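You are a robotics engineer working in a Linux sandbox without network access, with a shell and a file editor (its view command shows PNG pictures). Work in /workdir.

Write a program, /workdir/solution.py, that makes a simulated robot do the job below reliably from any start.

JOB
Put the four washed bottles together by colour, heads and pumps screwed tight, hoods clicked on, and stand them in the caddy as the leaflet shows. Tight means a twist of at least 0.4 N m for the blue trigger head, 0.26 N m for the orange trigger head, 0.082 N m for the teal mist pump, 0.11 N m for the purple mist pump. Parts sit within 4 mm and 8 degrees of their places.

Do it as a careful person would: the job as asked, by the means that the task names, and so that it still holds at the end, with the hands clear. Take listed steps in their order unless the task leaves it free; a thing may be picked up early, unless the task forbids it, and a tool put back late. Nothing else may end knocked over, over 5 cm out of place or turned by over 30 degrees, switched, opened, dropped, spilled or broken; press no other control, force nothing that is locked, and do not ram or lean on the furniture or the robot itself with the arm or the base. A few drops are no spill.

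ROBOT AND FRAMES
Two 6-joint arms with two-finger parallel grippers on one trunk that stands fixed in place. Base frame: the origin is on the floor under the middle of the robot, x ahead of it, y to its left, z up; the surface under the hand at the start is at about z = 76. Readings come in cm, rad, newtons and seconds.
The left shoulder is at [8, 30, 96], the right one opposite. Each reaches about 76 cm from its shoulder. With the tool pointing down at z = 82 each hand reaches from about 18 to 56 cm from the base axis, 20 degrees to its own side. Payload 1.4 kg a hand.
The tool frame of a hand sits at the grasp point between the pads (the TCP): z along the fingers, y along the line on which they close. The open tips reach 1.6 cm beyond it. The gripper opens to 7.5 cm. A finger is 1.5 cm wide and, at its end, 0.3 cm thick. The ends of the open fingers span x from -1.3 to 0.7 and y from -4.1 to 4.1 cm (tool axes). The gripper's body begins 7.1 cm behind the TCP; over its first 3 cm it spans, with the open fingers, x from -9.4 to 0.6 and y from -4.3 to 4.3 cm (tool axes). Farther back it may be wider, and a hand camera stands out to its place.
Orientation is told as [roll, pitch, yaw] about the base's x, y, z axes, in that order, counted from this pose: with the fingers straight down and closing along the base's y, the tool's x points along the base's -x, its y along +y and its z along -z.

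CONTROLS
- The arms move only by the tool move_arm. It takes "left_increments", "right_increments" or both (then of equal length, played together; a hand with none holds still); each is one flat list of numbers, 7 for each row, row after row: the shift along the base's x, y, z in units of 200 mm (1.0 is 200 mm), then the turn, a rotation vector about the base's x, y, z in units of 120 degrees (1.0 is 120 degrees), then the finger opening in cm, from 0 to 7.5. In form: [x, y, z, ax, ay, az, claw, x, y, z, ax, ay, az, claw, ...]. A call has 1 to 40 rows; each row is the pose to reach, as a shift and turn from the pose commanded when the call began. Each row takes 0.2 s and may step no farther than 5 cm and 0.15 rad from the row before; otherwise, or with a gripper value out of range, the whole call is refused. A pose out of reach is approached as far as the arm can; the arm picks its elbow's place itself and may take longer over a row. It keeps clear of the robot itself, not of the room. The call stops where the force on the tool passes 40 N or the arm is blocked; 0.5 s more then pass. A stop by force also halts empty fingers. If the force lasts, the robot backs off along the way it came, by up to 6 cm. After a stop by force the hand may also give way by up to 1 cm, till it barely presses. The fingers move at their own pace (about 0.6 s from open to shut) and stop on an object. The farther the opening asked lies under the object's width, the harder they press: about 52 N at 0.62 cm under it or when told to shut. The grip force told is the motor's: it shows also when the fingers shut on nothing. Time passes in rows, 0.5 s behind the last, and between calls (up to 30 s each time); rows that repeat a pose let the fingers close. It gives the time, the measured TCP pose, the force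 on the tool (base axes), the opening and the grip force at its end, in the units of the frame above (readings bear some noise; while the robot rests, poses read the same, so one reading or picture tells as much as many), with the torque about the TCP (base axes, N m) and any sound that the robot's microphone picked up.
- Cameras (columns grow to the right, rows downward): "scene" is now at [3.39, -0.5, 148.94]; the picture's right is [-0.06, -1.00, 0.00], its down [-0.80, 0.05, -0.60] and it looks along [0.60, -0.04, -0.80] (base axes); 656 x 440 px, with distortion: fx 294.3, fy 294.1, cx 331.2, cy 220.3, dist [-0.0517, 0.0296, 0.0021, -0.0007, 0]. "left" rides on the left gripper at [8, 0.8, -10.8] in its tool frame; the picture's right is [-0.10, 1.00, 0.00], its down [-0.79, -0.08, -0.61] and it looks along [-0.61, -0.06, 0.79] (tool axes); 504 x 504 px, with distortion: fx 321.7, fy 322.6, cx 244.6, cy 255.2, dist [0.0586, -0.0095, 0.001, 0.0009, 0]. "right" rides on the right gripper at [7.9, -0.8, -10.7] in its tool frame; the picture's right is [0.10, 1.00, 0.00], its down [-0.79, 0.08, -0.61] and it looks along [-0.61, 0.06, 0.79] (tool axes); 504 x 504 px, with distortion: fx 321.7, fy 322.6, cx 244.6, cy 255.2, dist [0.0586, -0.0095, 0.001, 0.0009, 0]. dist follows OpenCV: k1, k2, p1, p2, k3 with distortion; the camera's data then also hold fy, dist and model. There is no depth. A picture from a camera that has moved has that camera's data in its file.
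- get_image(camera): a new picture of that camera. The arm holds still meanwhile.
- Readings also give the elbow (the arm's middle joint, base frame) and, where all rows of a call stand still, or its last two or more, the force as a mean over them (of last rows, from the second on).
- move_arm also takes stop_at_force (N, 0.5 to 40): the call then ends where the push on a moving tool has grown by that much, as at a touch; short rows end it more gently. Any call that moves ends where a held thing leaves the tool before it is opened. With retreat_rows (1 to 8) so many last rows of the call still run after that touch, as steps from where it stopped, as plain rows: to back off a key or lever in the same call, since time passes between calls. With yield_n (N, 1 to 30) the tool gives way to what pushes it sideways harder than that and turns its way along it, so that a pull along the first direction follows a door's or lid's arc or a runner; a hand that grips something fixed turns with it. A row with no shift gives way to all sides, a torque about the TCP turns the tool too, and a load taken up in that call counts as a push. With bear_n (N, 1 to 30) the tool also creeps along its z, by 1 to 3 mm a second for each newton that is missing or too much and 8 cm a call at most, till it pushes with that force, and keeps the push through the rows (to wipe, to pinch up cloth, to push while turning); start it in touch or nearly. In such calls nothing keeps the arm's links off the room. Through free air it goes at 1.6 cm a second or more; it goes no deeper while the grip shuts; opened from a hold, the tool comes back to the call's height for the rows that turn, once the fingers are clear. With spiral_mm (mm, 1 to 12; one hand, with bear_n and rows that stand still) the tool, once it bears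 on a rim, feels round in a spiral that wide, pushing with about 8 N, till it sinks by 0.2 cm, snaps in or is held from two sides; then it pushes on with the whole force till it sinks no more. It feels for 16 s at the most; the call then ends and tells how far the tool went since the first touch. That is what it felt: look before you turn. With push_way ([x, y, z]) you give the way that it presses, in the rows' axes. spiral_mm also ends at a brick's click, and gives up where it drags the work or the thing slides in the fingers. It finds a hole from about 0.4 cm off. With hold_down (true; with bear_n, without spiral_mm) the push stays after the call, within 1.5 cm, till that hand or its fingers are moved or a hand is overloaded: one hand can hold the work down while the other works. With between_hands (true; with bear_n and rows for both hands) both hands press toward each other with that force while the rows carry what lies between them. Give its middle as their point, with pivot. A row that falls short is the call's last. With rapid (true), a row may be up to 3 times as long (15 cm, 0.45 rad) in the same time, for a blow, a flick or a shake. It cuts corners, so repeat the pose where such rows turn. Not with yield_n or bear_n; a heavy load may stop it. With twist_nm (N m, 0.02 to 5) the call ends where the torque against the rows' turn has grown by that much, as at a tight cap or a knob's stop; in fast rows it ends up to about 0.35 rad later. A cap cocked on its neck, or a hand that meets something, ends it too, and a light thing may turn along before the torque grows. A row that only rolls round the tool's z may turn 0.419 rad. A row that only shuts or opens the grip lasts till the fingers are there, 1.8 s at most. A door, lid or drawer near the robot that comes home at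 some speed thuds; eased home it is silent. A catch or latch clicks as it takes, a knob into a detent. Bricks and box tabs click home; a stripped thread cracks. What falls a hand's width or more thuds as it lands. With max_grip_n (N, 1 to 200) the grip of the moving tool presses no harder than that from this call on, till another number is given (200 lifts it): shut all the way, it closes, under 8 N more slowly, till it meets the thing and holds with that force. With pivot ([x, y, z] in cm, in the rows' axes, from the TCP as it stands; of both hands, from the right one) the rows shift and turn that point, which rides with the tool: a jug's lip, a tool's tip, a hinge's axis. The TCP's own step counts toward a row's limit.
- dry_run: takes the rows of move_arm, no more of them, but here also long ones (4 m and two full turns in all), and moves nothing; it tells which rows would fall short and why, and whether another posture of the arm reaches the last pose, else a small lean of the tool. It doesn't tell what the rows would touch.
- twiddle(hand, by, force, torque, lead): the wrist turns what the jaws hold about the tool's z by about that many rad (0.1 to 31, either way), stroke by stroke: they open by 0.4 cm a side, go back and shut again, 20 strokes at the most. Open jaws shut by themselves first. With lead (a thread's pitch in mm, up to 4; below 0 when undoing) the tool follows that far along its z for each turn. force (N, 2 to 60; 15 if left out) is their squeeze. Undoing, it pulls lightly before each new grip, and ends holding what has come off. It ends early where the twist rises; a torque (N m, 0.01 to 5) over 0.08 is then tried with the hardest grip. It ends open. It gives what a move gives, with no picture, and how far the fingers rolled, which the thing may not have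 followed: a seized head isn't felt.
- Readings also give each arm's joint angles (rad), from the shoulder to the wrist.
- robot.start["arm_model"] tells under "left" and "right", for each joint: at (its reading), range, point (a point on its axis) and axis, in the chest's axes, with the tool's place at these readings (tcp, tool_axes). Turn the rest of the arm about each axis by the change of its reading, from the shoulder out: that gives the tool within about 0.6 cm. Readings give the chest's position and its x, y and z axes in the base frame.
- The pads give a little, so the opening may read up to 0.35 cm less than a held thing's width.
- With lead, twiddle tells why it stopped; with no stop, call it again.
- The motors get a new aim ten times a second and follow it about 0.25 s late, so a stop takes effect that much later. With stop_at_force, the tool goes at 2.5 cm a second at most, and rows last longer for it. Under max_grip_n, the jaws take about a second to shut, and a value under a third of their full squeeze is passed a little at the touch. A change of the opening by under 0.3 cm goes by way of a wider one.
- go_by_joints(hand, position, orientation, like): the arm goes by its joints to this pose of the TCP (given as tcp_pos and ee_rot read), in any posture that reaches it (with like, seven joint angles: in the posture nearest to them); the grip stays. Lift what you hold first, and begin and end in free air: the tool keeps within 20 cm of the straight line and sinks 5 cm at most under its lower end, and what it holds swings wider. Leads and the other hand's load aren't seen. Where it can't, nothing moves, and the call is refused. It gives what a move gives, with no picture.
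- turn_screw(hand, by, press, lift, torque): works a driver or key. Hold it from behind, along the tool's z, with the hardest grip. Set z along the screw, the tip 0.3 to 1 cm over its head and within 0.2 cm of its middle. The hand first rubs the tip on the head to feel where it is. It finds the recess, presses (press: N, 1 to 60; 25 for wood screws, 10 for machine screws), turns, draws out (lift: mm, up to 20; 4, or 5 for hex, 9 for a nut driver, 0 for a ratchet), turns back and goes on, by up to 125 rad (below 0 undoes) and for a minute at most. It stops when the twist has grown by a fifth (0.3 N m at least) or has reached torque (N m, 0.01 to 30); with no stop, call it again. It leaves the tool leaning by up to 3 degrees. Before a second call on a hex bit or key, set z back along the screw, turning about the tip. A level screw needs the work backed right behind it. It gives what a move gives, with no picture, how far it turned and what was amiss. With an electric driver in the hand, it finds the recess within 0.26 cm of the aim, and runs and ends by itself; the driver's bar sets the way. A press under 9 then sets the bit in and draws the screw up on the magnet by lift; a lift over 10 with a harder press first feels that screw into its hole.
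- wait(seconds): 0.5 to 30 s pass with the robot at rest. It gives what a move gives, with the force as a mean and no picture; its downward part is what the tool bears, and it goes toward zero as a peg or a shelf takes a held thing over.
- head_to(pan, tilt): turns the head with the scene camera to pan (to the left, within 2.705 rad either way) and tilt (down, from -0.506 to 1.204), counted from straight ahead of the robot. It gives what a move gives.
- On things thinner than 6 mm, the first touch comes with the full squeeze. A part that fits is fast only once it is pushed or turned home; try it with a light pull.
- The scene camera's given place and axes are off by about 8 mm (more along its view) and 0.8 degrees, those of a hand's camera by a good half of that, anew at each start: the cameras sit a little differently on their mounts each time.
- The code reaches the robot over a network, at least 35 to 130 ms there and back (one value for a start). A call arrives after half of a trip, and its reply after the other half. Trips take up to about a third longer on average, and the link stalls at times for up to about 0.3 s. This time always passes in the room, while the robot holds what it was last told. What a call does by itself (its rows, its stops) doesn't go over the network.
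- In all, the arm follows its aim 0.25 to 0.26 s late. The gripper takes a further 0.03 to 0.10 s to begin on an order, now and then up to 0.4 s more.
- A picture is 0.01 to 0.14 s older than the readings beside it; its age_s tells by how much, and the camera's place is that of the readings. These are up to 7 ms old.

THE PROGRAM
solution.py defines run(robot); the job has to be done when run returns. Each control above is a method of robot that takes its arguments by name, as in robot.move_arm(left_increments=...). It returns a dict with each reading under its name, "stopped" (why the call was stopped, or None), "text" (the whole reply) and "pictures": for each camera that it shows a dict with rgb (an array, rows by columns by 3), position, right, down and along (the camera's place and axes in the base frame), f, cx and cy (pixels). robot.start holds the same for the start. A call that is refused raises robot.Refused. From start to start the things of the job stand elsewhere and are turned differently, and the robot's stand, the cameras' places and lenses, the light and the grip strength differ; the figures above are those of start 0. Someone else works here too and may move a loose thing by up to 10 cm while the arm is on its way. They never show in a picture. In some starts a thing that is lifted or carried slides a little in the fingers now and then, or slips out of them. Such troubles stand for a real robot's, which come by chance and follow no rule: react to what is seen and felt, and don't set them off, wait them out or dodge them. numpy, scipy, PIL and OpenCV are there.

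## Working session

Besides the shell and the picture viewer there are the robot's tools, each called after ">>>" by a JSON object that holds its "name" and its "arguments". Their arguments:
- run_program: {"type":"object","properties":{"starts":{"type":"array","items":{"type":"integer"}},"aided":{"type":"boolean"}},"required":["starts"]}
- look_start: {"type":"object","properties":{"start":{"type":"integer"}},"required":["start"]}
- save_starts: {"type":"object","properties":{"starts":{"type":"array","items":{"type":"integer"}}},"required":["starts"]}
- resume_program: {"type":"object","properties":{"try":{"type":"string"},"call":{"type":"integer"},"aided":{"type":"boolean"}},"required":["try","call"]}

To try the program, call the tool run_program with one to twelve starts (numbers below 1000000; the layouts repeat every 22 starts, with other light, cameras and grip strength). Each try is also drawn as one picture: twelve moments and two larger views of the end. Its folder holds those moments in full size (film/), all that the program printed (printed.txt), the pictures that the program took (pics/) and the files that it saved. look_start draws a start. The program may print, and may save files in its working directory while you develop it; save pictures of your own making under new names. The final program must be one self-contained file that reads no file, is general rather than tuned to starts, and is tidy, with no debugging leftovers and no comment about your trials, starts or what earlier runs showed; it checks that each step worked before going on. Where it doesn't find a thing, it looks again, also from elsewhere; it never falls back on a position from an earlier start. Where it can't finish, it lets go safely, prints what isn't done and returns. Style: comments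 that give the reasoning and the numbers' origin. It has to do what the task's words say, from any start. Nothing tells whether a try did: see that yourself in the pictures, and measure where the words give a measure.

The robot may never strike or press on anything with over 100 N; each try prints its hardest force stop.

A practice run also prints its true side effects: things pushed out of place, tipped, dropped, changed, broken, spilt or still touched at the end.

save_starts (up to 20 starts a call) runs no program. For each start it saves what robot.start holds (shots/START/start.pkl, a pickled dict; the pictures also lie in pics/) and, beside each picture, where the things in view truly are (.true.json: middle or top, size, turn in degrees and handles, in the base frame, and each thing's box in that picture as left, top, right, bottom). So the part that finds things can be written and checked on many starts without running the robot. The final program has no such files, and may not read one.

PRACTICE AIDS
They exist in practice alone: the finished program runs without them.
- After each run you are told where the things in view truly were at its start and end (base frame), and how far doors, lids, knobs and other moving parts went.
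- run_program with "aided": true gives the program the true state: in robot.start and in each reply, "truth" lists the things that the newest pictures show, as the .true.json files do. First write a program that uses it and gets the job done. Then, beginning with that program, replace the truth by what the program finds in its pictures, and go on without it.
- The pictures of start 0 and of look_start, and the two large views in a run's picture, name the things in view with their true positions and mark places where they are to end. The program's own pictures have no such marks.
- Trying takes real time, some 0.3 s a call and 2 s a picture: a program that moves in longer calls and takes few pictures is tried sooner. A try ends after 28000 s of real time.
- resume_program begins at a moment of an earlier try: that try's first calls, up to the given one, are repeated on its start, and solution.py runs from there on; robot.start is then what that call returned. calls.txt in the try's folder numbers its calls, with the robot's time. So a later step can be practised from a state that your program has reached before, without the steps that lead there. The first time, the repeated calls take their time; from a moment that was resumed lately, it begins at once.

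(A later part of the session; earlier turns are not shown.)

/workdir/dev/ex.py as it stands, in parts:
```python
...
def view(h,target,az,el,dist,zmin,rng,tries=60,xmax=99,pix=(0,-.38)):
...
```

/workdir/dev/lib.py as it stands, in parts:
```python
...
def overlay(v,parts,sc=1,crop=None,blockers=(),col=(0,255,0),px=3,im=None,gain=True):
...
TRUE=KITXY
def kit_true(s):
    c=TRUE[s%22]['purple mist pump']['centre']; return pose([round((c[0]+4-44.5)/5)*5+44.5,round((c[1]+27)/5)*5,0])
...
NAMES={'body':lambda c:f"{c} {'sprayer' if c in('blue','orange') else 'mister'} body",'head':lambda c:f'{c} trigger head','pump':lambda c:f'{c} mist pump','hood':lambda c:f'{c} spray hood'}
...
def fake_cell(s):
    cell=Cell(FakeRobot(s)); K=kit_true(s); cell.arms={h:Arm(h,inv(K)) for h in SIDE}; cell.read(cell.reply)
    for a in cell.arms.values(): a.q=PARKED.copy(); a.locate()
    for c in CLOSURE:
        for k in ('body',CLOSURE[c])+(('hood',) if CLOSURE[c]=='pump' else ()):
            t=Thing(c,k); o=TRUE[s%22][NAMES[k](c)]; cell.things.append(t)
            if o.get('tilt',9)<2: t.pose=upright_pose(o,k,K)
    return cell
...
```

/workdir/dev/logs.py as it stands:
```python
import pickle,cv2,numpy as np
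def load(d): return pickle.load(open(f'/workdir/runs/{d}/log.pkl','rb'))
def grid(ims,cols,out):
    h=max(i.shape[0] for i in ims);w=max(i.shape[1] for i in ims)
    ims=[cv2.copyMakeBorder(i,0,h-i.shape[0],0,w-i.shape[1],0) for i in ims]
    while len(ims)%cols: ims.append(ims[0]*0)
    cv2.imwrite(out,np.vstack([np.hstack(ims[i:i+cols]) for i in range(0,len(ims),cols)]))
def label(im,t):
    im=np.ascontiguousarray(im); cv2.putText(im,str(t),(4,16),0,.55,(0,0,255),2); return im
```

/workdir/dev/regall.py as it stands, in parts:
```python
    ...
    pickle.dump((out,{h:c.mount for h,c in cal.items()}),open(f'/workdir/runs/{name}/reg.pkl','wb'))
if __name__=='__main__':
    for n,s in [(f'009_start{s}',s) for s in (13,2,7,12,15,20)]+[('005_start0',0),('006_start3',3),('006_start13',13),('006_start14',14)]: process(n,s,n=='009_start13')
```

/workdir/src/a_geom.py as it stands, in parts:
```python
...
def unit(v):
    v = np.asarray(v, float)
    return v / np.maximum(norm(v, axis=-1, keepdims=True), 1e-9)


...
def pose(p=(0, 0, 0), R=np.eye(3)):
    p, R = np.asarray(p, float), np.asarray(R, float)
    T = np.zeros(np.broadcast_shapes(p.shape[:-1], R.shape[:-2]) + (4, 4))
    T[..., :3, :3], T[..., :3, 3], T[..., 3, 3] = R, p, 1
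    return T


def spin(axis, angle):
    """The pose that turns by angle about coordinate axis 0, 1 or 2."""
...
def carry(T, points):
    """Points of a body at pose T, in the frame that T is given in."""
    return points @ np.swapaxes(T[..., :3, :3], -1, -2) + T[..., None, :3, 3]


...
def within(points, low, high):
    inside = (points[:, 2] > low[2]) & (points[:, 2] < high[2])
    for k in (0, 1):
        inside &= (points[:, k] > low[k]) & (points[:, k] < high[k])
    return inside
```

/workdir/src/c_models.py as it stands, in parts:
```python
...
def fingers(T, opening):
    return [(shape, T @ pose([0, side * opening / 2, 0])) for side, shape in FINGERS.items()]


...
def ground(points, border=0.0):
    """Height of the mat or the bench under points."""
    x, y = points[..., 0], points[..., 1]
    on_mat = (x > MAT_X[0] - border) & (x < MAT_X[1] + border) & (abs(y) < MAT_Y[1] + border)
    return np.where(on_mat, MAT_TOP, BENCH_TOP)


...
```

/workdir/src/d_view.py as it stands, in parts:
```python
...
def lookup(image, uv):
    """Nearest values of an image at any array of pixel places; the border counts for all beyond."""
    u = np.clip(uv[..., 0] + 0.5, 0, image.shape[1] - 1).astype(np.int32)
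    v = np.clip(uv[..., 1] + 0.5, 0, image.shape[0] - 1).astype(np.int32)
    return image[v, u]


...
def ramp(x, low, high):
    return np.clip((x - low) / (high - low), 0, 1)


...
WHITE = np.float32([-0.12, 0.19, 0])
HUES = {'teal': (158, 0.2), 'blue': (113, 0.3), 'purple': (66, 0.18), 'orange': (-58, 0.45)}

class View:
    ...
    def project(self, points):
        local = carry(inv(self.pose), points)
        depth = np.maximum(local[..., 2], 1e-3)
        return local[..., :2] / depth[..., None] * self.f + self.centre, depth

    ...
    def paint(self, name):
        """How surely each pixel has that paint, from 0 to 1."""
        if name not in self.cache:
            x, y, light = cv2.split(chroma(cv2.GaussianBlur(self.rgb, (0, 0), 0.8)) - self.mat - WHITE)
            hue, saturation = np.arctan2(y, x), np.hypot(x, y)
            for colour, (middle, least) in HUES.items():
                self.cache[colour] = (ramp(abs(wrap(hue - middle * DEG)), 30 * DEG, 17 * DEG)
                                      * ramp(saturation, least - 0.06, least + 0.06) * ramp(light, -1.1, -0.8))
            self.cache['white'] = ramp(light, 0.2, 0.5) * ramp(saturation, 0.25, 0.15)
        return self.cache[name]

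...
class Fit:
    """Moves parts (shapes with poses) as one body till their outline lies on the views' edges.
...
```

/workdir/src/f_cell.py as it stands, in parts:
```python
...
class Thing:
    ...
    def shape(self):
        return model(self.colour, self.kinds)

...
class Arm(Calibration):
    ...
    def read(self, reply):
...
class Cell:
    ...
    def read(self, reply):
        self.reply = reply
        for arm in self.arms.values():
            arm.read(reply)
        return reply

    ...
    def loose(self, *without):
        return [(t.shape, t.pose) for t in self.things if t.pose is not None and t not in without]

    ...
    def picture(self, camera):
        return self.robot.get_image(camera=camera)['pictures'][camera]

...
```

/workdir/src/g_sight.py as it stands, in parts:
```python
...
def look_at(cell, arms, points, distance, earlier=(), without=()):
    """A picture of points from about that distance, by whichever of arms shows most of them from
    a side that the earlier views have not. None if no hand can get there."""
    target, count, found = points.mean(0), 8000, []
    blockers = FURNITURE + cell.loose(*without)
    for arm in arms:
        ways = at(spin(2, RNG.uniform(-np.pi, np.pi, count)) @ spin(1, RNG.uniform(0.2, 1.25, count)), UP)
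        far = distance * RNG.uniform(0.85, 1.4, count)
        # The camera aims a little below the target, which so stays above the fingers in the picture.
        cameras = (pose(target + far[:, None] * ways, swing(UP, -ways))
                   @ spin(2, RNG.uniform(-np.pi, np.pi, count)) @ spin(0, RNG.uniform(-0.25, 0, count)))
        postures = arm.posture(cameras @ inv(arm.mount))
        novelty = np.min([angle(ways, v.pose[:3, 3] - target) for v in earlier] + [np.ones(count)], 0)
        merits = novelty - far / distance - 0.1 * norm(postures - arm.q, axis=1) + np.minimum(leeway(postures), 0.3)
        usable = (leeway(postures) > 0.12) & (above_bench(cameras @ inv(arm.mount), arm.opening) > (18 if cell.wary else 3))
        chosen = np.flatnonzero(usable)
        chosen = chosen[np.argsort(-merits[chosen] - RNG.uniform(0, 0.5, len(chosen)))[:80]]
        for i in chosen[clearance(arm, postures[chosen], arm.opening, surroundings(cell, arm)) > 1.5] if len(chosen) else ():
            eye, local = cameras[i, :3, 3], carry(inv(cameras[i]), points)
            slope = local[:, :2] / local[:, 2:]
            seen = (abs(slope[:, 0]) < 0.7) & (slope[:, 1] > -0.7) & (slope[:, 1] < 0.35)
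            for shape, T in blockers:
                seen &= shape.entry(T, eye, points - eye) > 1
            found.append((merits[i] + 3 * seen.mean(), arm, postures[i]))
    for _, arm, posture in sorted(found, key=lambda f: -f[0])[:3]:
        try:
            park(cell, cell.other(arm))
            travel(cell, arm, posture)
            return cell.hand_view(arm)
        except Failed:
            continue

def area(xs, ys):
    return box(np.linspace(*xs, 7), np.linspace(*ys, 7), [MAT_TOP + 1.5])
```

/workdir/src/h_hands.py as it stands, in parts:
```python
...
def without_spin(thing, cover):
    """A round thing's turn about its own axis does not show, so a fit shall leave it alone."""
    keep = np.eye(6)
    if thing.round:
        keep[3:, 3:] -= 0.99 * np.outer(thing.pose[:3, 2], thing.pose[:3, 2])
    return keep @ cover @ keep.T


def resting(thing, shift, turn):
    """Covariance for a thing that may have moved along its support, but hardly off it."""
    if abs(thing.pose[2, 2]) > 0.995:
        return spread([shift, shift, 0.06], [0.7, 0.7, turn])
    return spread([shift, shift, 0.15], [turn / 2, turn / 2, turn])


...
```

>>> {"name": "run_program", "arguments": {"starts": [0,1,2,4,9,14], "aided": true}}

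```text
start 0: the program ran to its end; ended at 33 s after 20 calls; force stops 0; side effects: none; picture: runs/018_start0/film.png
truly, at the start (base frame, cm): blue sprayer body middle [42.0, 21.7, 82.4], turned -70.0 degrees; teal mister body middle [34.8, 6.4, 81.0], turned -31.0 degrees; purple mister body middle [41.7, 35.1, 81.0], turned -114.0 degrees; orange sprayer body middle [49.7, 36.5, 82.4], turned 51.0 degrees; blue trigger head middle [55.4, -20.0, 84.7], turned 0.0 degrees; orange trigger head middle [58.9, -29.9, 78.1], turned 24.0 degrees; teal mist pump middle [45.5, -20.0, 82.6], turned -90.0 degrees; purple mist pump middle [45.5, -27.0, 82.6], turned -90.0 degrees; teal spray hood middle [35.6, -13.3, 77.8], turned 3.0 degrees; purple spray hood middle [33.3, -23.3, 77.8], turned 51.0 degrees; left bench drawer middle [49.8, 23.0, 63.3], slid to 0.0 (shut 0.0, open 31.0); right bench drawer middle [49.8, -39.0, 63.3], slid to 0.0 (shut 0.0, open 31.0); brown work mat middle [47.5, 0.0, 81.3], turned -90.0 degrees; bottle caddy middle [49.5, 0.0, 78.4], turned -90.0 degrees; bottle leaflet middle [73.5, -15.0, 89.3], turned -90.0 degrees; sponge middle [70.0, 53.0, 77.6]
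truly, at the end (base frame, cm): blue sprayer body middle [42.0, 21.7, 82.4], turned -70.0 degrees; teal mister body middle [34.8, 6.4, 81.0], turned -31.0 degrees; purple mister body middle [41.7, 35.1, 81.0], turned -114.0 degrees; orange sprayer body middle [49.7, 36.5, 82.4], turned 51.0 degrees; blue trigger head middle [55.4, -20.0, 84.7], turned 0.0 degrees; orange trigger head middle [58.9, -29.9, 78.1], turned 24.0 degrees; teal mist pump middle [45.5, -20.0, 82.6], turned -90.0 degrees; purple mist pump middle [45.5, -27.0, 82.6], turned -90.0 degrees; teal spray hood middle [35.6, -13.3, 77.8], turned 3.0 degrees; purple spray hood middle [33.3, -23.3, 77.8], turned 51.0 degrees; blue gym shorts middle [50.7, 72.9, 79.5], its own corners (two of the hem, then the upper outer ends) [[51.9, 77.2, 76.1], [40.2, 76.5, 76.1], [39.0, 65.6, 76.5], [53.6, 63.1, 76.2]], the middle of its top edge [43.3, 70.3, 76.2], 18% lying open
truly, parts that move: left bench drawer slides from 0 (shut) to 310 (open) mm: 0 at the start, 0 to 0 on the way, 0 at the end; right bench drawer slides from 0 (shut) to 310 (open) mm: 0 at the start, 0 to 0 on the way, 0 at the end

start 1: the program ran to its end; ended at 31 s after 18 calls; force stops 0; side effects: none; picture: runs/018_start1/film.png
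truly, at the start (base frame, cm): blue sprayer body middle [52.9, 12.9, 82.4], turned -35.0 degrees; teal mister body middle [60.9, 7.1, 81.0], turned 124.0 degrees; purple mister body middle [60.3, -1.1, 81.0], turned -74.0 degrees; orange sprayer body middle [37.2, -1.2, 82.4], turned 164.0 degrees; blue trigger head middle [52.1, -35.9, 79.0], turned 92.0 degrees; orange trigger head middle [54.5, -55.5, 82.5], turned -90.0 degrees; teal mist pump middle [45.5, -35.0, 82.6], turned -90.0 degrees; purple mist pump middle [45.5, -42.0, 82.6], turned -90.0 degrees; teal spray hood middle [41.4, -30.8, 77.8], turned 85.0 degrees; purple spray hood middle [34.4, -40.0, 77.8], turned 83.0 degrees; blue gym shorts middle [50.7, 57.9, 79.5], its own corners (two of the hem, then the upper outer ends) [[51.9, 62.2, 76.1], [40.3, 61.5, 76.1], [39.1, 50.6, 76.5], [53.7, 48.1, 76.2]], the middle of its top edge [43.3, 55.3, 76.2], 18% lying open
truly, at the end (base frame, cm): blue sprayer body middle [52.9, 12.9, 82.4], turned -35.0 degrees; teal mister body middle [60.9, 7.1, 81.0], turned 124.0 degrees; purple mister body middle [60.3, -1.1, 81.0], turned -74.0 degrees; orange sprayer body middle [37.2, -1.2, 82.4], turned 164.0 degrees; blue trigger head middle [52.1, -35.9, 79.0], turned 92.0 degrees; orange trigger head middle [54.5, -55.5, 82.5], turned -90.0 degrees; teal mist pump middle [45.5, -35.0, 82.6], turned -90.0 degrees; purple mist pump middle [45.5, -42.0, 82.6], turned -90.0 degrees; teal spray hood middle [41.4, -30.8, 77.8], turned 85.0 degrees; purple spray hood middle [34.4, -40.0, 77.8], turned 83.0 degrees; blue gym shorts middle [50.7, 57.9, 79.5], its own corners (two of the hem, then the upper outer ends) [[51.9, 62.2, 76.1], [40.3, 61.5, 76.1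], [39.1, 50.6, 76.5], [53.7, 48.1, 76.2]], the middle of its top edge [43.3, 55.3, 76.2], 18% lying open
truly, parts that move: left bench drawer slides from 0 (shut) to 310 (open) mm: 0 at the start, 0 to 0 on the way, 0 at the end; right bench drawer slides from 0 (shut) to 310 (open) mm: 0 at the start, 0 to 0 on the way, 0 at the end

start 2: the program ran to its end; ended at 32 s after 18 calls; force stops 0; side effects: none; picture: runs/018_start2/film.png
truly, at the start (base frame, cm): blue sprayer body middle [54.4, 29.4, 82.4], turned -47.0 degrees; teal mister body middle [63.4, 2.7, 77.8], turned -95.0 degrees; purple mister body middle [28.0, 7.1, 81.0], turned -159.0 degrees; orange sprayer body middle [45.1, 15.2, 82.4], turned -109.0 degrees; blue trigger head middle [54.3, -20.6, 78.8], turned 171.0 degrees; orange trigger head middle [52.1, -34.2, 79.3], turned -77.0 degrees; teal mist pump middle [40.5, -25.0, 82.6], turned -90.0 degrees; purple mist pump middle [40.5, -32.0, 82.6], turned -90.0 degrees; teal spray hood middle [25.8, -27.4, 77.2], turned -159.0 degrees; purple spray hood middle [33.5, -33.2, 77.8], turned 128.0 degrees; blue gym shorts middle [45.7, 67.9, 79.5], its own corners (two of the hem, then the upper outer ends) [[46.9, 72.2, 76.1], [35.3, 71.5, 76.1], [34.1, 60.6, 76.5], [48.7, 58.1, 76.2]], the middle of its top edge [38.3, 65.3, 76.2], 18% lying open; sponge middle [65.0, 48.0, 77.6]; right bench drawer middle [44.8, -44.0, 63.3], slid to 0.0 (shut 0.0, open 31.0)
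truly, at the end (base frame, cm): blue sprayer body middle [54.4, 29.4, 82.4], turned -47.0 degrees; teal mister body middle [63.4, 2.7, 77.8], turned -95.0 degrees; purple mister body middle [28.0, 7.1, 81.0], turned -159.0 degrees; orange sprayer body middle [45.1, 15.2, 82.4], turned -109.0 degrees; blue trigger head middle [54.3, -20.6, 78.8], turned 171.0 degrees; orange trigger head middle [52.1, -34.2, 79.3], turned -77.0 degrees; teal mist pump middle [40.5, -25.0, 82.6], turned -90.0 degrees; purple mist pump middle [40.5, -32.0, 82.6], turned -90.0 degrees; teal spray hood middle [25.8, -27.4, 77.2], turned -159.0 degrees; purple spray hood middle [33.5, -33.2, 77.8], turned 128.0 degrees; blue gym shorts middle [45.7, 67.9, 79.5], its own corners (two of the hem, then the upper outer ends) [[46.9, 72.2, 76.1], [35.3, 71.5, 76.1], [34.1, 60.6, 76.5], [48.7, 58.1, 76.2]], the middle of its top edge [38.3, 65.3, 76.2], 18% lying open
truly, parts that move: right bench drawer slides from 0 (shut) to 310 (open) mm: 0 at the start, 0 to 0 on the way, 0 at the end; left bench drawer slides from 0 (shut) to 310 (open) mm: 0 at the start, 0 to 0 on the way, 0 at the end

start 4: the program ran to its end; ended at 35 s after 20 calls; force stops 0; side effects: none; picture: runs/018_start4/film.png
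truly, at the start (base frame, cm): blue sprayer body middle [55.8, 32.8, 82.4], turned -160.0 degrees; teal mister body middle [42.0, 21.3, 81.0], turned -98.0 degrees; purple mister body middle [36.3, 13.6, 81.0], turned 83.0 degrees; orange sprayer body middle [59.7, 23.6, 82.4], turned 25.0 degrees; blue trigger head middle [55.4, -25.0, 84.7], turned 0.0 degrees; orange trigger head middle [70.7, -51.1, 78.8], turned -23.0 degrees; teal mist pump middle [45.5, -25.0, 82.6], turned -90.0 degrees; purple mist pump middle [45.5, -32.0, 82.6], turned -90.0 degrees; teal spray hood middle [30.2, -17.4, 77.1], turned -94.0 degrees; purple spray hood middle [37.2, -33.5, 77.8], turned -55.0 degrees; brown work mat middle [47.5, -5.0, 81.3], turned -90.0 degrees; bottle caddy middle [49.5, -5.0, 78.4], turned -90.0 degrees; left bench drawer middle [49.8, 18.0, 63.3], slid to 0.0 (shut 0.0, open 31.0); right bench drawer middle [49.8, -44.0, 63.3], slid to 0.0 (shut 0.0, open 31.0); bottle leaflet middle [73.5, -20.0, 89.3], turned -90.0 degrees; sponge middle [70.0, 48.0, 77.6]
truly, at the end (base frame, cm): blue sprayer body middle [55.8, 32.8, 82.4], turned -160.0 degrees; teal mister body middle [42.0, 21.3, 81.0], turned -98.0 degrees; purple mister body middle [36.3, 13.6, 81.0], turned 83.0 degrees; orange sprayer body middle [59.7, 23.6, 82.4], turned 25.0 degrees; blue trigger head middle [55.4, -25.0, 84.7], turned 0.0 degrees; orange trigger head middle [70.7, -51.1, 78.8], turned -23.0 degrees; teal mist pump middle [45.5, -25.0, 82.6], turned -90.0 degrees; purple mist pump middle [45.5, -32.0, 82.6], turned -90.0 degrees; teal spray hood middle [30.2, -17.4, 77.1], turned -94.0 degrees; purple spray hood middle [37.2, -33.5, 77.8], turned -55.0 degrees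; blue gym shorts middle [50.7, 67.9, 79.5], its own corners (two of the hem, then the upper outer ends) [[51.9, 72.2, 76.1], [40.2, 71.5, 76.1], [39.0, 60.6, 76.5], [53.6, 58.1, 76.2]], the middle of its top edge [43.3, 65.3, 76.2], 18% lying open
truly, parts that move: left bench drawer slides from 0 (shut) to 310 (open) mm: 0 at the start, 0 to 0 on the way, 0 at the end; right bench drawer slides from 0 (shut) to 310 (open) mm: 0 at the start, 0 to 0 on the way, 0 at the end

start 9: the program ran to its end; ended at 37 s after 20 calls; force stops 0; side effects: none; picture: runs/018_start9/film.png
truly, at the start (base frame, cm): blue sprayer body middle [68.0, 2.2, 78.8], turned -83.0 degrees; teal mister body middle [32.1, 0.0, 81.0], turned -176.0 degrees; purple mister body middle [30.2, 13.1, 81.0], turned 84.0 degrees; orange sprayer body middle [44.3, 11.0, 82.4], turned 115.0 degrees; blue trigger head middle [50.4, -35.0, 84.7], turned 0.0 degrees; orange trigger head middle [46.0, -53.6, 78.4], turned 49.0 degrees; teal mist pump middle [40.5, -35.0, 82.6], turned -90.0 degrees; purple mist pump middle [40.5, -42.0, 82.6], turned -90.0 degrees; teal spray hood middle [29.5, -36.9, 77.8], turned 116.0 degrees; purple spray hood middle [25.2, -41.0, 77.1], turned 85.0 degrees; sponge middle [65.0, 38.0, 77.6]; blue gym shorts middle [45.7, 57.9, 79.5], its own corners (two of the hem, then the upper outer ends) [[46.9, 62.2, 76.1], [35.2, 61.5, 76.1], [34.0, 50.6, 76.5], [48.6, 48.1, 76.2]], the middle of its top edge [38.3, 55.3, 76.2], 18% lying open; left bench drawer middle [44.8, 8.0, 63.3], slid to 0.0 (shut 0.0, open 31.0); right bench drawer middle [44.8, -54.0, 63.3], slid to 0.0 (shut 0.0, open 31.0)
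truly, at the end (base frame, cm): blue sprayer body middle [68.0, 2.2, 78.8], turned -83.0 degrees; teal mister body middle [32.1, 0.0, 81.0], turned -176.0 degrees; purple mister body middle [30.2, 13.1, 81.0], turned 84.0 degrees; orange sprayer body middle [44.3, 11.0, 82.4], turned 115.0 degrees; blue trigger head middle [50.4, -35.0, 84.7], turned 0.0 degrees; orange trigger head middle [46.0, -53.6, 78.4], turned 49.0 degrees; teal mist pump middle [40.5, -35.0, 82.6], turned -90.0 degrees; purple mist pump middle [40.5, -42.0, 82.6], turned -90.0 degrees; teal spray hood middle [29.5, -36.9, 77.8], turned 116.0 degrees; purple spray hood middle [25.2, -41.0, 77.1], turned 85.0 degrees; blue gym shorts middle [45.7, 57.9, 79.5], its own corners (two of the hem, then the upper outer ends) [[46.9, 62.2, 76.1], [35.2, 61.5, 76.1], [34.0, 50.6, 76.5], [48.6, 48.1, 76.2]], the middle of its top edge [38.3, 55.3, 76.2], 18% lying open
truly, parts that move: left bench drawer slides from 0 (shut) to 310 (open) mm: 0 at the start, 0 to 0 on the way, 0 at the end; right bench drawer slides from 0 (shut) to 310 (open) mm: 0 at the start, 0 to 0 on the way, 0 at the end; kitchen scale tare button slides from 0 (shut) to 2 (open) mm: -0 at the start, -0 to -0 on the way, -0 at the end

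start 14: the program ran to its end; ended at 31 s after 20 calls; force stops 0; side effects: none; picture: runs/018_start14/film.png
truly, at the start (base frame, cm): blue sprayer body middle [48.1, 15.4, 82.4], turned -173.0 degrees; teal mister body middle [33.3, -10.5, 81.0], turned -25.0 degrees; purple mister body middle [68.2, 21.7, 77.6], turned 89.0 degrees; orange sprayer body middle [46.7, 31.4, 82.4], turned 103.0 degrees; blue trigger head middle [53.7, -24.4, 82.9], turned -163.0 degrees; orange trigger head middle [51.3, -41.1, 78.5], turned -162.0 degrees; teal mist pump middle [45.4, -25.0, 82.6], turned -89.0 degrees; purple mist pump middle [45.5, -32.0, 82.6], turned -90.0 degrees; teal spray hood middle [34.6, -25.4, 77.8], turned 153.0 degrees; purple spray hood middle [41.0, -39.6, 77.8], turned 174.0 degrees; brown work mat middle [47.5, -5.0, 81.3], turned -90.0 degrees; bottle caddy middle [49.5, -5.0, 78.4], turned -90.0 degrees; left bench drawer middle [49.8, 18.0, 63.3], slid to 0.0 (shut 0.0, open 31.0); right bench drawer middle [49.8, -44.0, 63.3], slid to 0.0 (shut 0.0, open 31.0); bottle leaflet middle [73.5, -20.0, 89.3], turned -90.0 degrees; sponge middle [70.0, 48.0, 77.6]
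truly, at the end (base frame, cm): blue sprayer body middle [48.1, 15.4, 82.4], turned -173.0 degrees; teal mister body middle [33.3, -10.5, 81.0], turned -25.0 degrees; purple mister body middle [68.2, 21.7, 77.6], turned 89.0 degrees; orange sprayer body middle [46.7, 31.4, 82.4], turned 103.0 degrees; blue trigger head middle [53.7, -24.4, 82.9], turned -163.0 degrees; orange trigger head middle [51.3, -41.1, 78.5], turned -162.0 degrees; teal mist pump middle [45.4, -25.0, 82.6], turned -89.0 degrees; purple mist pump middle [45.5, -32.0, 82.6], turned -90.0 degrees; teal spray hood middle [34.6, -25.4, 77.8], turned 153.0 degrees; purple spray hood middle [41.0, -39.6, 77.8], turned 174.0 degrees; blue gym shorts middle [50.7, 67.9, 79.5], its own corners (two of the hem, then the upper outer ends) [[51.9, 72.2, 76.1], [40.2, 71.5, 76.1], [39.0, 60.6, 76.5], [53.6, 58.1, 76.2]], the middle of its top edge [43.3, 65.3, 76.2], 18% lying open
truly, parts that move: left bench drawer slides from 0 (shut) to 310 (open) mm: 0 at the start, 0 to 0 on the way, 0 at the end; right bench drawer slides from 0 (shut) to 310 (open) mm: 0 at the start, 0 to 0 on the way, 0 at the end
```

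```bash
cd /workdir; cat >> dev/lib.py <<'E'
def survey(run):
    views,truth=pickle.load(open(f'/workdir/runs/{run}/views.pkl','rb'))
    for v in views: v.tones=v.tones.astype(np.float32); v.rgb=v.rgb.astype(np.float32)
    return views,truth
E
cat > dev/u1.py <<'E'
from lib import *
ims=[]
for run,ks in eval(sys.argv[1]):
    views,_=survey(run)
    for k in ks:
        v=views[k]; print(run,k,v.mat)
        a=overlay(v,[]); b=np.zeros_like(a,dtype=np.float32)
        for c,col in dict(blue=(255,80,0),teal=(120,255,0),purple=(255,0,200),orange=(0,130,255),white=(110,110,110)).items(): b+=v.paint(c)[...,None]*col
        x0=(a.shape[1]-504)//2
        ims+=[a[:,x0:x0+504],b.clip(0,255).astype(np.uint8)[:,x0:x0+504]]
grid(ims,4,'../v/a.png')
E
cd dev; grep -h view ../runs/018_start{2,4}/log.txt; python3 u1.py "[('018_start2',range(6))]"
```

```text
view left [-19.39  51.11 107.75] 0.243792789
view left [-32.69  24.66 103.83] 0.4720929520000001
view right [-23.53 -50.28 105.86] 0.7814297300000002
view right [ -6.34 -34.89 116.03] 1.0040098899999998
view right [-30.74 -24.75 105.71] 1.16886007
view left [ -4.65  57.47 108.07] 0.23637875099999994
view left [-34.6   35.15 104.45] 0.466448148
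view right [-25.2  -40.52 107.83] 0.8252325009999999
view right [-30.3  -23.19 104.46] 0.999850216
view right [-23.91 -28.26 108.13] 1.1643706849999997
018_start2 0 [ 0.17 -0.32  4.66]
018_start2 1 [ 0.14 -0.3   4.63]
018_start2 2 [ 0.13 -0.29  4.61]
018_start2 3 [ 0.12 -0.25  4.68]
018_start2 4 [ 0.11 -0.23  4.44]
018_start2 5 [ 0.11 -0.24  4.6 ]
```

View /workdir/v/a.png

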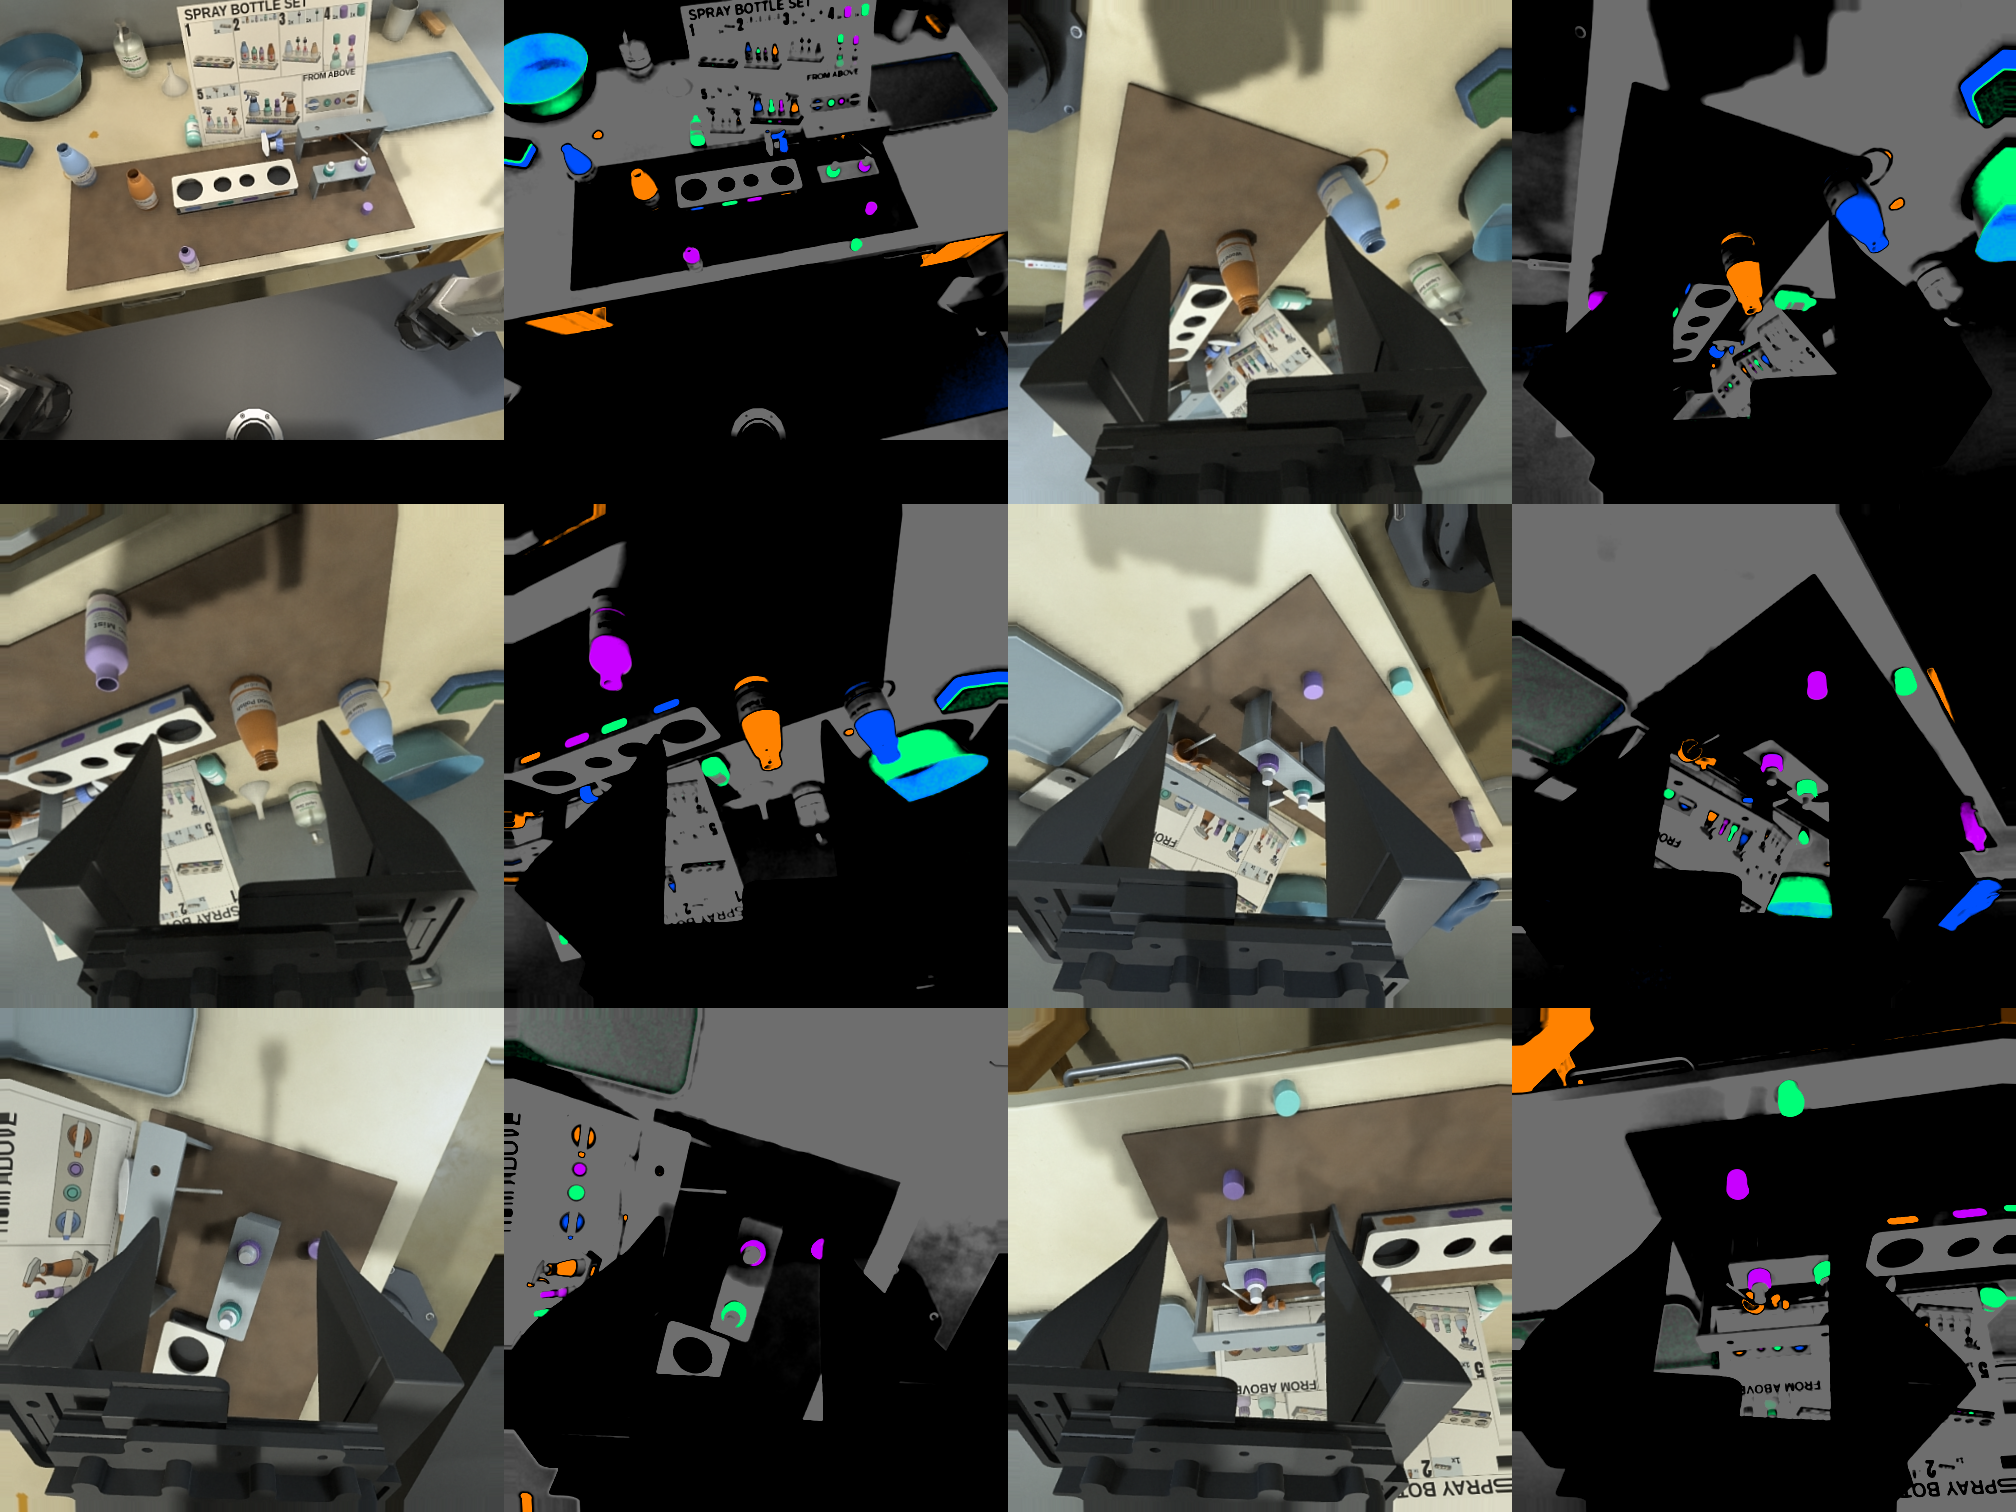

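```bash
cd /workdir; python3 - <<'E'
s=open('src/d_view.py').read()
s=s.replace("""HUES = {'teal': (158, 0.2), 'blue': (113, 0.3), 'purple': (66, 0.18), 'orange': (-58, 0.45)}""",
"""HUES = {'teal': (158, 0.2), 'blue': (113, 0.3), 'purple': (66, 0.18), 'orange': (-50, 0.45)}""")
s=s.replace("ramp(light, -1.1, -0.8)","ramp(light, -1.7, -1.4)")
open('src/d_view.py','w').write(s)
s=open('src/g_sight.py').read()
s=s.replace("""        # The camera aims a little below the target, which so stays above the fingers in the picture.
""","""        # The camera aims below the target, which so stays above the fingers in the picture.
""").replace("RNG.uniform(-0.25, 0, count)","RNG.uniform(-0.45, -0.1, count)")
s=s.replace("""            eye, local = cameras[i, :3, 3], carry(inv(cameras[i]), points)
            slope = local[:, :2] / local[:, 2:]
            seen = (abs(slope[:, 0]) < 0.7) & (slope[:, 1] > -0.7) & (slope[:, 1] < 0.35)
            for shape, T in blockers:
""","""            eye, local = cameras[i, :3, 3], carry(inv(cameras[i]), points)
            slope = local[:, :2] / local[:, 2:]
            seen = (abs(slope) < 0.7).all(1) & (slope[:, 1] < 0.35)
            for shape, T in blockers + fingers(cameras[i] @ inv(arm.mount), arm.opening):
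""")
s=s.replace('''def area(xs, ys):
    return box(np.linspace(*xs, 7), np.linspace(*ys, 7), [MAT_TOP + 1.5])
''','''def area(xs, ys):
    return box(np.linspace(*xs, 7), np.linspace(*ys, 7), [MAT_TOP + 1.5])


@lru_cache(None)
def dabs(shape):
    """Points just under a shape's surface, by paint. A bottle's label counts as white."""
    found = {}
    for solid in shape.solids:
        middle, size = (solid.low + solid.high) / 2, norm(solid.high - solid.low)
        skin = solid.skin(size / 6)
        skin = skin[np.random.default_rng(0).permutation(len(skin))[:int(6 + (0 if solid.paint == 'tube' else 3 * size))]]
        skin -= 0.25 * unit(skin - middle) if solid.paint != 'tube' else skin * [1, 1, 0]
        labelled = (solid.low[2] == 0) & (solid.high[2] > 7) & (skin[:, 2] < 5.8)
        for point, white in zip(skin, labelled | (solid.paint not in HUES)):
            found.setdefault('white' if white else solid.paint, []).append(point)
    return {paint: np.array(points) for paint, points in found.items()}


class Evidence:
    """What each pixel of a view says for (up to 1) or against (down to -1) a paint being there."""

    CELL = 3  # depth is worked out for every third pixel

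    def __init__(self, view, known):
        self.view, self.eye = view, view.pose[:3, 3]
        v, u = np.mgrid[1:view.size[1]:self.CELL, 1:view.size[0]:self.CELL]
        self.rays, self.grid = view.rays(np.c_[u.ravel(), v.ravel()]), u.shape
        floor = (MAT_TOP - self.eye[2]) / np.minimum(self.rays[:, 2], -1e-3)
        points = self.eye + floor[:, None] * self.rays
        plain = self.entry([(s, T, 0.1) for s, T in FURNITURE[1:3] + [(TRAY, TRAY_POSE)]])
        # Caddy, leaflet and clutter bear the job's colours too, and so may what lies beyond the bench.
        busy = self.entry([(s, T, 0.3) for s, T in FURNITURE[::3] + CLUTTER])
        self.trusted = (busy > np.minimum(plain, floor)) & within(points, (BENCH_X[0], BENCH_Y[0], 0), (BENCH_X[1], BENCH_Y[1], 99))
        self.on_mat = (np.minimum(plain, busy) > floor) & (ground(points, -0.5) == MAT_TOP)
        self.depth = np.minimum(plain, busy + 0.5)
        self.leave_out([(s, view.pose @ T, grow + 0.1) for s, T, grow in view.robot] + [(s, T, 0.25) for s, T in known])

    def entry(self, shapes):
        return np.min([s.entry(T, self.eye, self.rays, grow) for s, T, grow in shapes], 0)

    def leave_out(self, shapes):
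        self.depth[self.entry(shapes) < np.inf] = 0
        self.maps = {}

    def full(self, coarse):
        return cv2.resize(np.float32(coarse.reshape(self.grid)), tuple(self.view.size), interpolation=cv2.INTER_NEAREST)

    def map(self, paint):
        if paint not in self.maps:
            own, coloured = self.view.paint(paint), np.max([self.view.paint(colour) for colour in HUES], 0)
            if paint == 'white':  # it shows only against the mat, and not in deep shade
                value = (0.7 * own - 0.3 * (1 - own) * (1 - coloured)) * self.full(self.on_mat)
            else:  # another paint may be another thing in front, and speaks less against it
                hidden = np.maximum(coloured, self.view.paint('white') * self.full(self.on_mat))
                value = own * self.full(np.where(self.trusted, 1, 0.3)) - (1 - own) * (1 - 0.7 * hidden)
            self.maps[paint] = np.dstack([cv2.GaussianBlur(value, (0, 0), 0.8), self.full(self.depth) * self.view.lit])
        return self.maps[paint]

    def weigh(self, points, paint):
        """The evidence summed over the last axis of points, and how many of them are in sight."""
        uv, depth = self.view.project(points)
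        value, front = np.moveaxis(lookup(self.map(paint), uv), -1, 0)
        seen = (depth < front) & (depth > 2) & (uv > 0).all(-1) & (uv < self.view.size).all(-1)
        return (value * seen).sum(-1), seen.sum(-1)


def weigh(evidences, shape, T):
    return sum(e.weigh(carry(T, points), paint)[0] for e in evidences for paint, points in dabs(shape).items())


def colour_share(evidences, thing, T):
    """The mean evidence for a thing's colour at pose T, and how many full views of it that rests on."""
    points = carry(T, dabs(thing.shape)[thing.colour])
    total, count = np.sum([e.weigh(points, thing.colour) for e in evidences], 0)
    return total / max(count, 1), count / len(points)


def laid(shape, guesses):
    """Poses from rows of x, y, yaw, tilt, roll and a height, or 0 for lying on mat or bench."""
    x, y, yaw, tilt, roll, height = guesses.T
    T = pose(np.c_[x, y, 0 * x]) @ spin(2, yaw) @ spin(1, tilt) @ spin(2, roll)
    corners = carry(T, shape.corners[::3])
    T[:, 2, 3] = np.where(height > 0, height, (ground(corners) - corners[..., 2]).max(1))
    return T


def first_guesses(thing, evidences, count=12000):
    """Random ways for a thing to rest, each placed so that it covers a pixel of its colour."""
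    kind, rays = thing.kinds[0], []
    for e in evidences:
        value, front = np.moveaxis(e.map(thing.colour), -1, 0)
        v, u = np.nonzero((value > 0.5) & (front > 0))
        if len(u) > 3:
            i = RNG.integers(len(u), size=count // len(evidences))
            rays.append(np.c_[np.tile(e.eye, (len(i), 1)), e.view.rays(np.c_[u[i], v[i]])])
    if not rays:
        return np.zeros((0, 6))
    eyes, rays = np.hsplit(np.vstack(rays), 2)
    n = len(rays)
    way = RNG.choice(4, n, p=[0.25, 0.5, 0.05, 0.2] if kind != 'hood' else [0.4, 0.6, 0, 0])  # upright, lying, on its head, leaning
    lying = RNG.normal(97, 8, n) * DEG if kind != 'hood' else np.full(n, np.pi / 2)
    tilt = np.choose(way, [0, lying, np.pi, RNG.uniform(0.1, 3, n)])
    roll = np.where(way == 1, RNG.choice([-1, 1], n) * RNG.normal(90, 8, n) * DEG, RNG.uniform(-np.pi, np.pi, n))
    rack = {'pump': PUMP_RACK, 'head': HEAD_RACK, 'body': None, 'hood': None}[kind]
    guesses = np.c_[np.zeros((n, 2)), RNG.uniform(-np.pi, np.pi, n), tilt, roll, (way == 0) * (rack.high[2] if rack else 0)]
    own = dabs(thing.shape)[thing.colour]
    T = laid(thing.shape, guesses)
    points = (T[:, :3, :3] @ own[RNG.integers(len(own), size=n), :, None])[..., 0] + T[:, :3, 3]
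    guesses[:, :2] = (eyes + rays * (points - eyes)[:, 2:] / rays[:, 2:] - points)[:, :2]
    return guesses


def candidates(thing, evidences, wanted):
    """The likeliest few poses of a thing by its colours: the best guesses of different kinds are
    each bettered by random steps."""
    shape, marks = thing.shape, np.array([[0, 0, 0], [3 * (not thing.round), 0, thing.shape.high[2]]])

    def distinct(guesses, scores, count):
        chosen, places = [], carry(laid(shape, guesses), marks)
        scores = scores.copy()
        while len(chosen) < count and scores.max() > 0:
            chosen.append(scores.argmax())
            scores[norm(places - places[chosen[-1]], axis=2).max(1) < 0.15 * shape.high[2] + 0.7] = 0
        return guesses[chosen]

    guesses = first_guesses(thing, evidences)
    if len(guesses):
        guesses = distinct(guesses, weigh(evidences, shape, laid(shape, guesses)), 30)
    if not len(guesses):
        return []
    for size in (1, 0.7, 0.5, 0.3, 0.2):
        steps = RNG.normal(size=(60, len(guesses), 6)) * size * [0.6, 0.6, 0.25, 0.15, 0.2, 0]
        steps[0], steps[:, guesses[:, 3] % (np.pi / 2) == 0, 3] = 0, 0
        trials = guesses + steps
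        scores = weigh(evidences, shape, laid(shape, trials.reshape(-1, 6))).reshape(60, -1)
        guesses, scores = trials[scores.argmax(0), np.arange(len(guesses))], scores.max(0)
    return laid(shape, distinct(guesses, scores, wanted))


def search(cell, thing, evidences):
    """Finds a thing in the views: colours propose poses, and edges choose among them."""
    views, found = [e.view for e in evidences], []
    blockers = [(s, T, 0.03) for s, T in FURNITURE + cell.loose(thing)]
    for T in candidates(thing, evidences, 6):
        thing.pose = T
        cover = without_spin(thing, resting(thing, 0.3, 6))
        fit = Fit(views, [(thing.shape, T)], thing.middle, cover, blockers, 3)
        share, sight = colour_share(evidences, thing, fit.move @ T)
        score = weigh(evidences, thing.shape, fit.move @ T)
        found.append((fit.support, share, sight, score, fit.count, fit.move @ T))
    thing.pose = None
    return found
''')
open('src/g_sight.py','w').write(s)
E
cat > dev/u2.py <<'E'
from lib import *
from drv import P
def truth_err(th,T,s):
    o=TRUE[s%22][NAMES[th.kinds[0]](th.colour)]; K=kit_true(s)
    c=at(T,(th.shape.low+th.shape.high)/2)-at(inv(K),o['centre']); return norm(c),np.degrees(np.arccos(np.clip(T[2,2],-1,1)))-o.get('tilt',0)
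if __name__=='__main__':
  for run in sys.argv[1:]:
    s=int(run.split('start')[1]); views,_=survey(run); cell=fake_cell(s)
    for t in cell.things: t.pose=None
    t0=time.time(); ev=[Evidence(v,[]) for v in views]; print(run,'ev',time.time()-t0)
    for th in sorted(cell.things,key=lambda t:['body','head','pump','hood'].index(t.kinds[0])):
        t0=time.time(); f=search(cell,th,ev)
        print(f'{th} {time.time()-t0:.1f}s',' | '.join('%.2f %.2f %.1f %.0f n%d e%.1f/%.0f'%(*x[:5],*truth_err(th,x[5],s)) for x in f[:5]))
        if f:
            th.pose=max(f,key=lambda x:x[0]**2*x[3])[5]
            for e in ev: e.leave_out([(th.shape,th.pose,.25)])
E
cd dev; python3 u2.py 018_start2 018_start14
```

```text
018_start2 ev 0.3619537353515625
teal body 1.2s 0.71 0.79 4.7 86 n139 e0.5/1 | 0.72 0.74 4.7 79 n153 e0.7/3 | 0.69 0.77 4.6 81 n104 e2.1/2 | 0.76 0.67 4.6 71 n103 e3.4/1 | 0.67 0.76 4.5 79 n170 e0.7/0
purple body 1.0s 0.89 0.80 3.0 58 n191 e0.1/1 | 0.41 0.57 3.1 45 n205 e1.4/34 | 0.42 0.61 3.0 45 n212 e1.4/39 | 0.42 0.48 3.0 36 n208 e1.4/38 | 0.55 0.65 3.0 43 n185 e0.8/29
blue body 0.8s 0.32 0.73 2.9 78 n228 e2.8/52 | 0.34 0.75 2.7 76 n229 e2.1/41 | 0.27 0.54 3.0 60 n231 e4.6/55 | 0.16 0.67 2.9 73 n237 e3.7/56 | 0.24 0.50 2.5 46 n217 e3.9/60
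orange body 1.0s 0.85 0.87 3.0 92 n275 e0.2/1 | 0.56 0.69 3.0 71 n257 e2.9/32 | 0.64 0.80 3.0 84 n278 e1.5/15 | 0.60 0.75 3.0 80 n273 e1.1/14 | 0.40 0.67 3.0 72 n241 e3.5/66
blue head 1.4s 0.59 0.38 2.0 45 n223 e6.9/27 | 0.61 0.20 2.6 46 n299 e7.2/21 | 0.51 0.04 3.2 42 n303 e8.0/33 | 0.60 0.28 2.3 39 n174 e4.2/-33 | 0.57 0.07 1.9 21 n281 e4.0/13
orange head 1.0s 0.88 0.23 3.2 47 n389 e0.3/1 | 0.56 0.03 2.3 5 n277 e9.8/-21 | 0.67 -0.59 0.5 -16 n169 e12.7/-16 | 0.64 -0.20 1.1 -14 n231 e13.1/6 | 0.47 -0.03 2.7 -4 n331 e8.0/-15
teal pump 1.1s 0.49 0.96 3.0 46 n219 e16.8/81 | 0.40 0.91 3.0 44 n218 e15.9/116 | 0.43 0.93 3.0 45 n228 e15.7/83 | 0.39 0.99 3.0 47 n251 e17.5/99 | 0.39 0.96 3.0 46 n222 e15.0/97
purple pump 0.9s 0.41 0.99 3.1 36 n207 e6.9/83 | 0.40 0.99 3.1 35 n235 e7.0/83 | 0.32 1.00 3.1 34 n242 e7.8/81 | 0.45 0.96 3.1 36 n229 e10.1/111 | 0.39 0.93 3.1 41 n191 e7.4/159
teal hood 0.6s 0.82 0.29 1.8 9 n33 e45.2/89 | 0.72 -0.27 1.7 -8 n40 e45.3/90 | 0.74 0.06 1.1 1 n50 e45.4/90 | 0.80 0.21 1.5 5 n55 e45.0/0 | 0.72 0.22 1.6 6 n25 e45.0/89
purple hood 0.2s 1.00 0.80 0.1 2 n74 e0.1/0 | 0.67 -0.26 0.4 -2 n63 e0.4/89
018_start14 ev 0.32639050483703613
teal body 1.2s 0.45 0.91 3.6 76 n183 e2.2/50 | 0.37 0.64 4.2 65 n222 e1.7/49 | 0.37 0.90 3.8 73 n188 e2.1/51 | 0.43 0.75 3.7 67 n212 e1.7/47 | 0.50 0.51 3.2 42 n225 e0.5/21
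purple body 0.9s 0.34 0.61 4.0 53 n180 e67.9/84 | 0.25 0.54 4.0 50 n182 e68.6/62 | 0.32 0.29 4.0 21 n201 e68.6/37 | 0.34 0.49 4.0 40 n149 e67.8/54 | 0.37 0.48 4.0 46 n221 e68.7/29
blue body 1.1s 0.98 0.61 3.0 66 n259 e0.2/1 | 0.67 0.50 3.0 54 n260 e0.9/10 | 0.54 0.38 3.0 35 n258 e1.4/27 | 0.36 0.52 3.0 52 n248 e2.0/38 | 0.46 0.43 3.0 44 n221 e3.9/63
orange body 1.1s 0.38 0.93 3.0 106 n194 e0.7/179 | 0.37 0.87 3.0 99 n208 e0.9/146 | 0.47 0.95 3.0 108 n200 e0.2/166 | 0.92 0.92 2.6 93 n263 e0.3/1 | 0.25 0.84 3.0 94 n211 e1.5/139
blue head 1.0s 0.48 -0.08 3.8 3 n612 e5.6/5 | 0.44 0.00 0.0 0 n87 e16.2/49 | 0.57 0.00 0.0 -0 n46 e20.6/44
orange head 1.6s 0.71 0.53 2.2 78 n310 e3.8/22 | 0.58 0.66 1.9 86 n268 e6.5/33 | 0.58 0.51 2.3 78 n277 e8.6/33 | 0.98 0.54 1.9 77 n326 e0.2/0 | 0.56 0.15 2.1 14 n311 e10.3/37
teal pump 1.0s 0.40 0.96 4.0 55 n281 e13.3/118 | 0.30 0.99 4.0 50 n338 e13.9/93 | 0.29 0.98 4.0 50 n315 e9.4/115 | 0.39 0.93 4.0 53 n269 e11.1/174 | 0.31 0.97 4.0 44 n323 e13.1/76
purple pump 1.0s 0.94 0.58 3.4 55 n264 e0.1/0 | 0.66 0.51 2.8 23 n123 e59.7/118 | 0.57 0.71 2.2 25 n114 e57.1/114 | 0.55 0.56 2.2 18 n103 e58.7/79 | 0.55 0.76 2.3 28 n99 e59.1/117
teal hood 0.5s 0.60 0.08 1.1 2 n42 e15.7/88 | 0.64 -0.01 1.6 -0 n58 e15.8/0 | 0.68 -0.19 0.9 -3 n50 e16.4/89 | 0.57 -0.28 2.4 -11 n82 e15.4/91 | 0.43 -0.42 0.5 -4 n28 e16.8/90
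purple hood 0.6s 0.73 0.43 2.8 21 n55 e66.3/90 | 0.60 0.51 2.9 25 n57 e66.7/90 | 0.67 0.49 2.8 23 n55 e66.7/0 | 0.57 0.44 2.8 21 n58 e67.0/91 | 0.80 0.51 2.6 23 n51 e65.6/89
```

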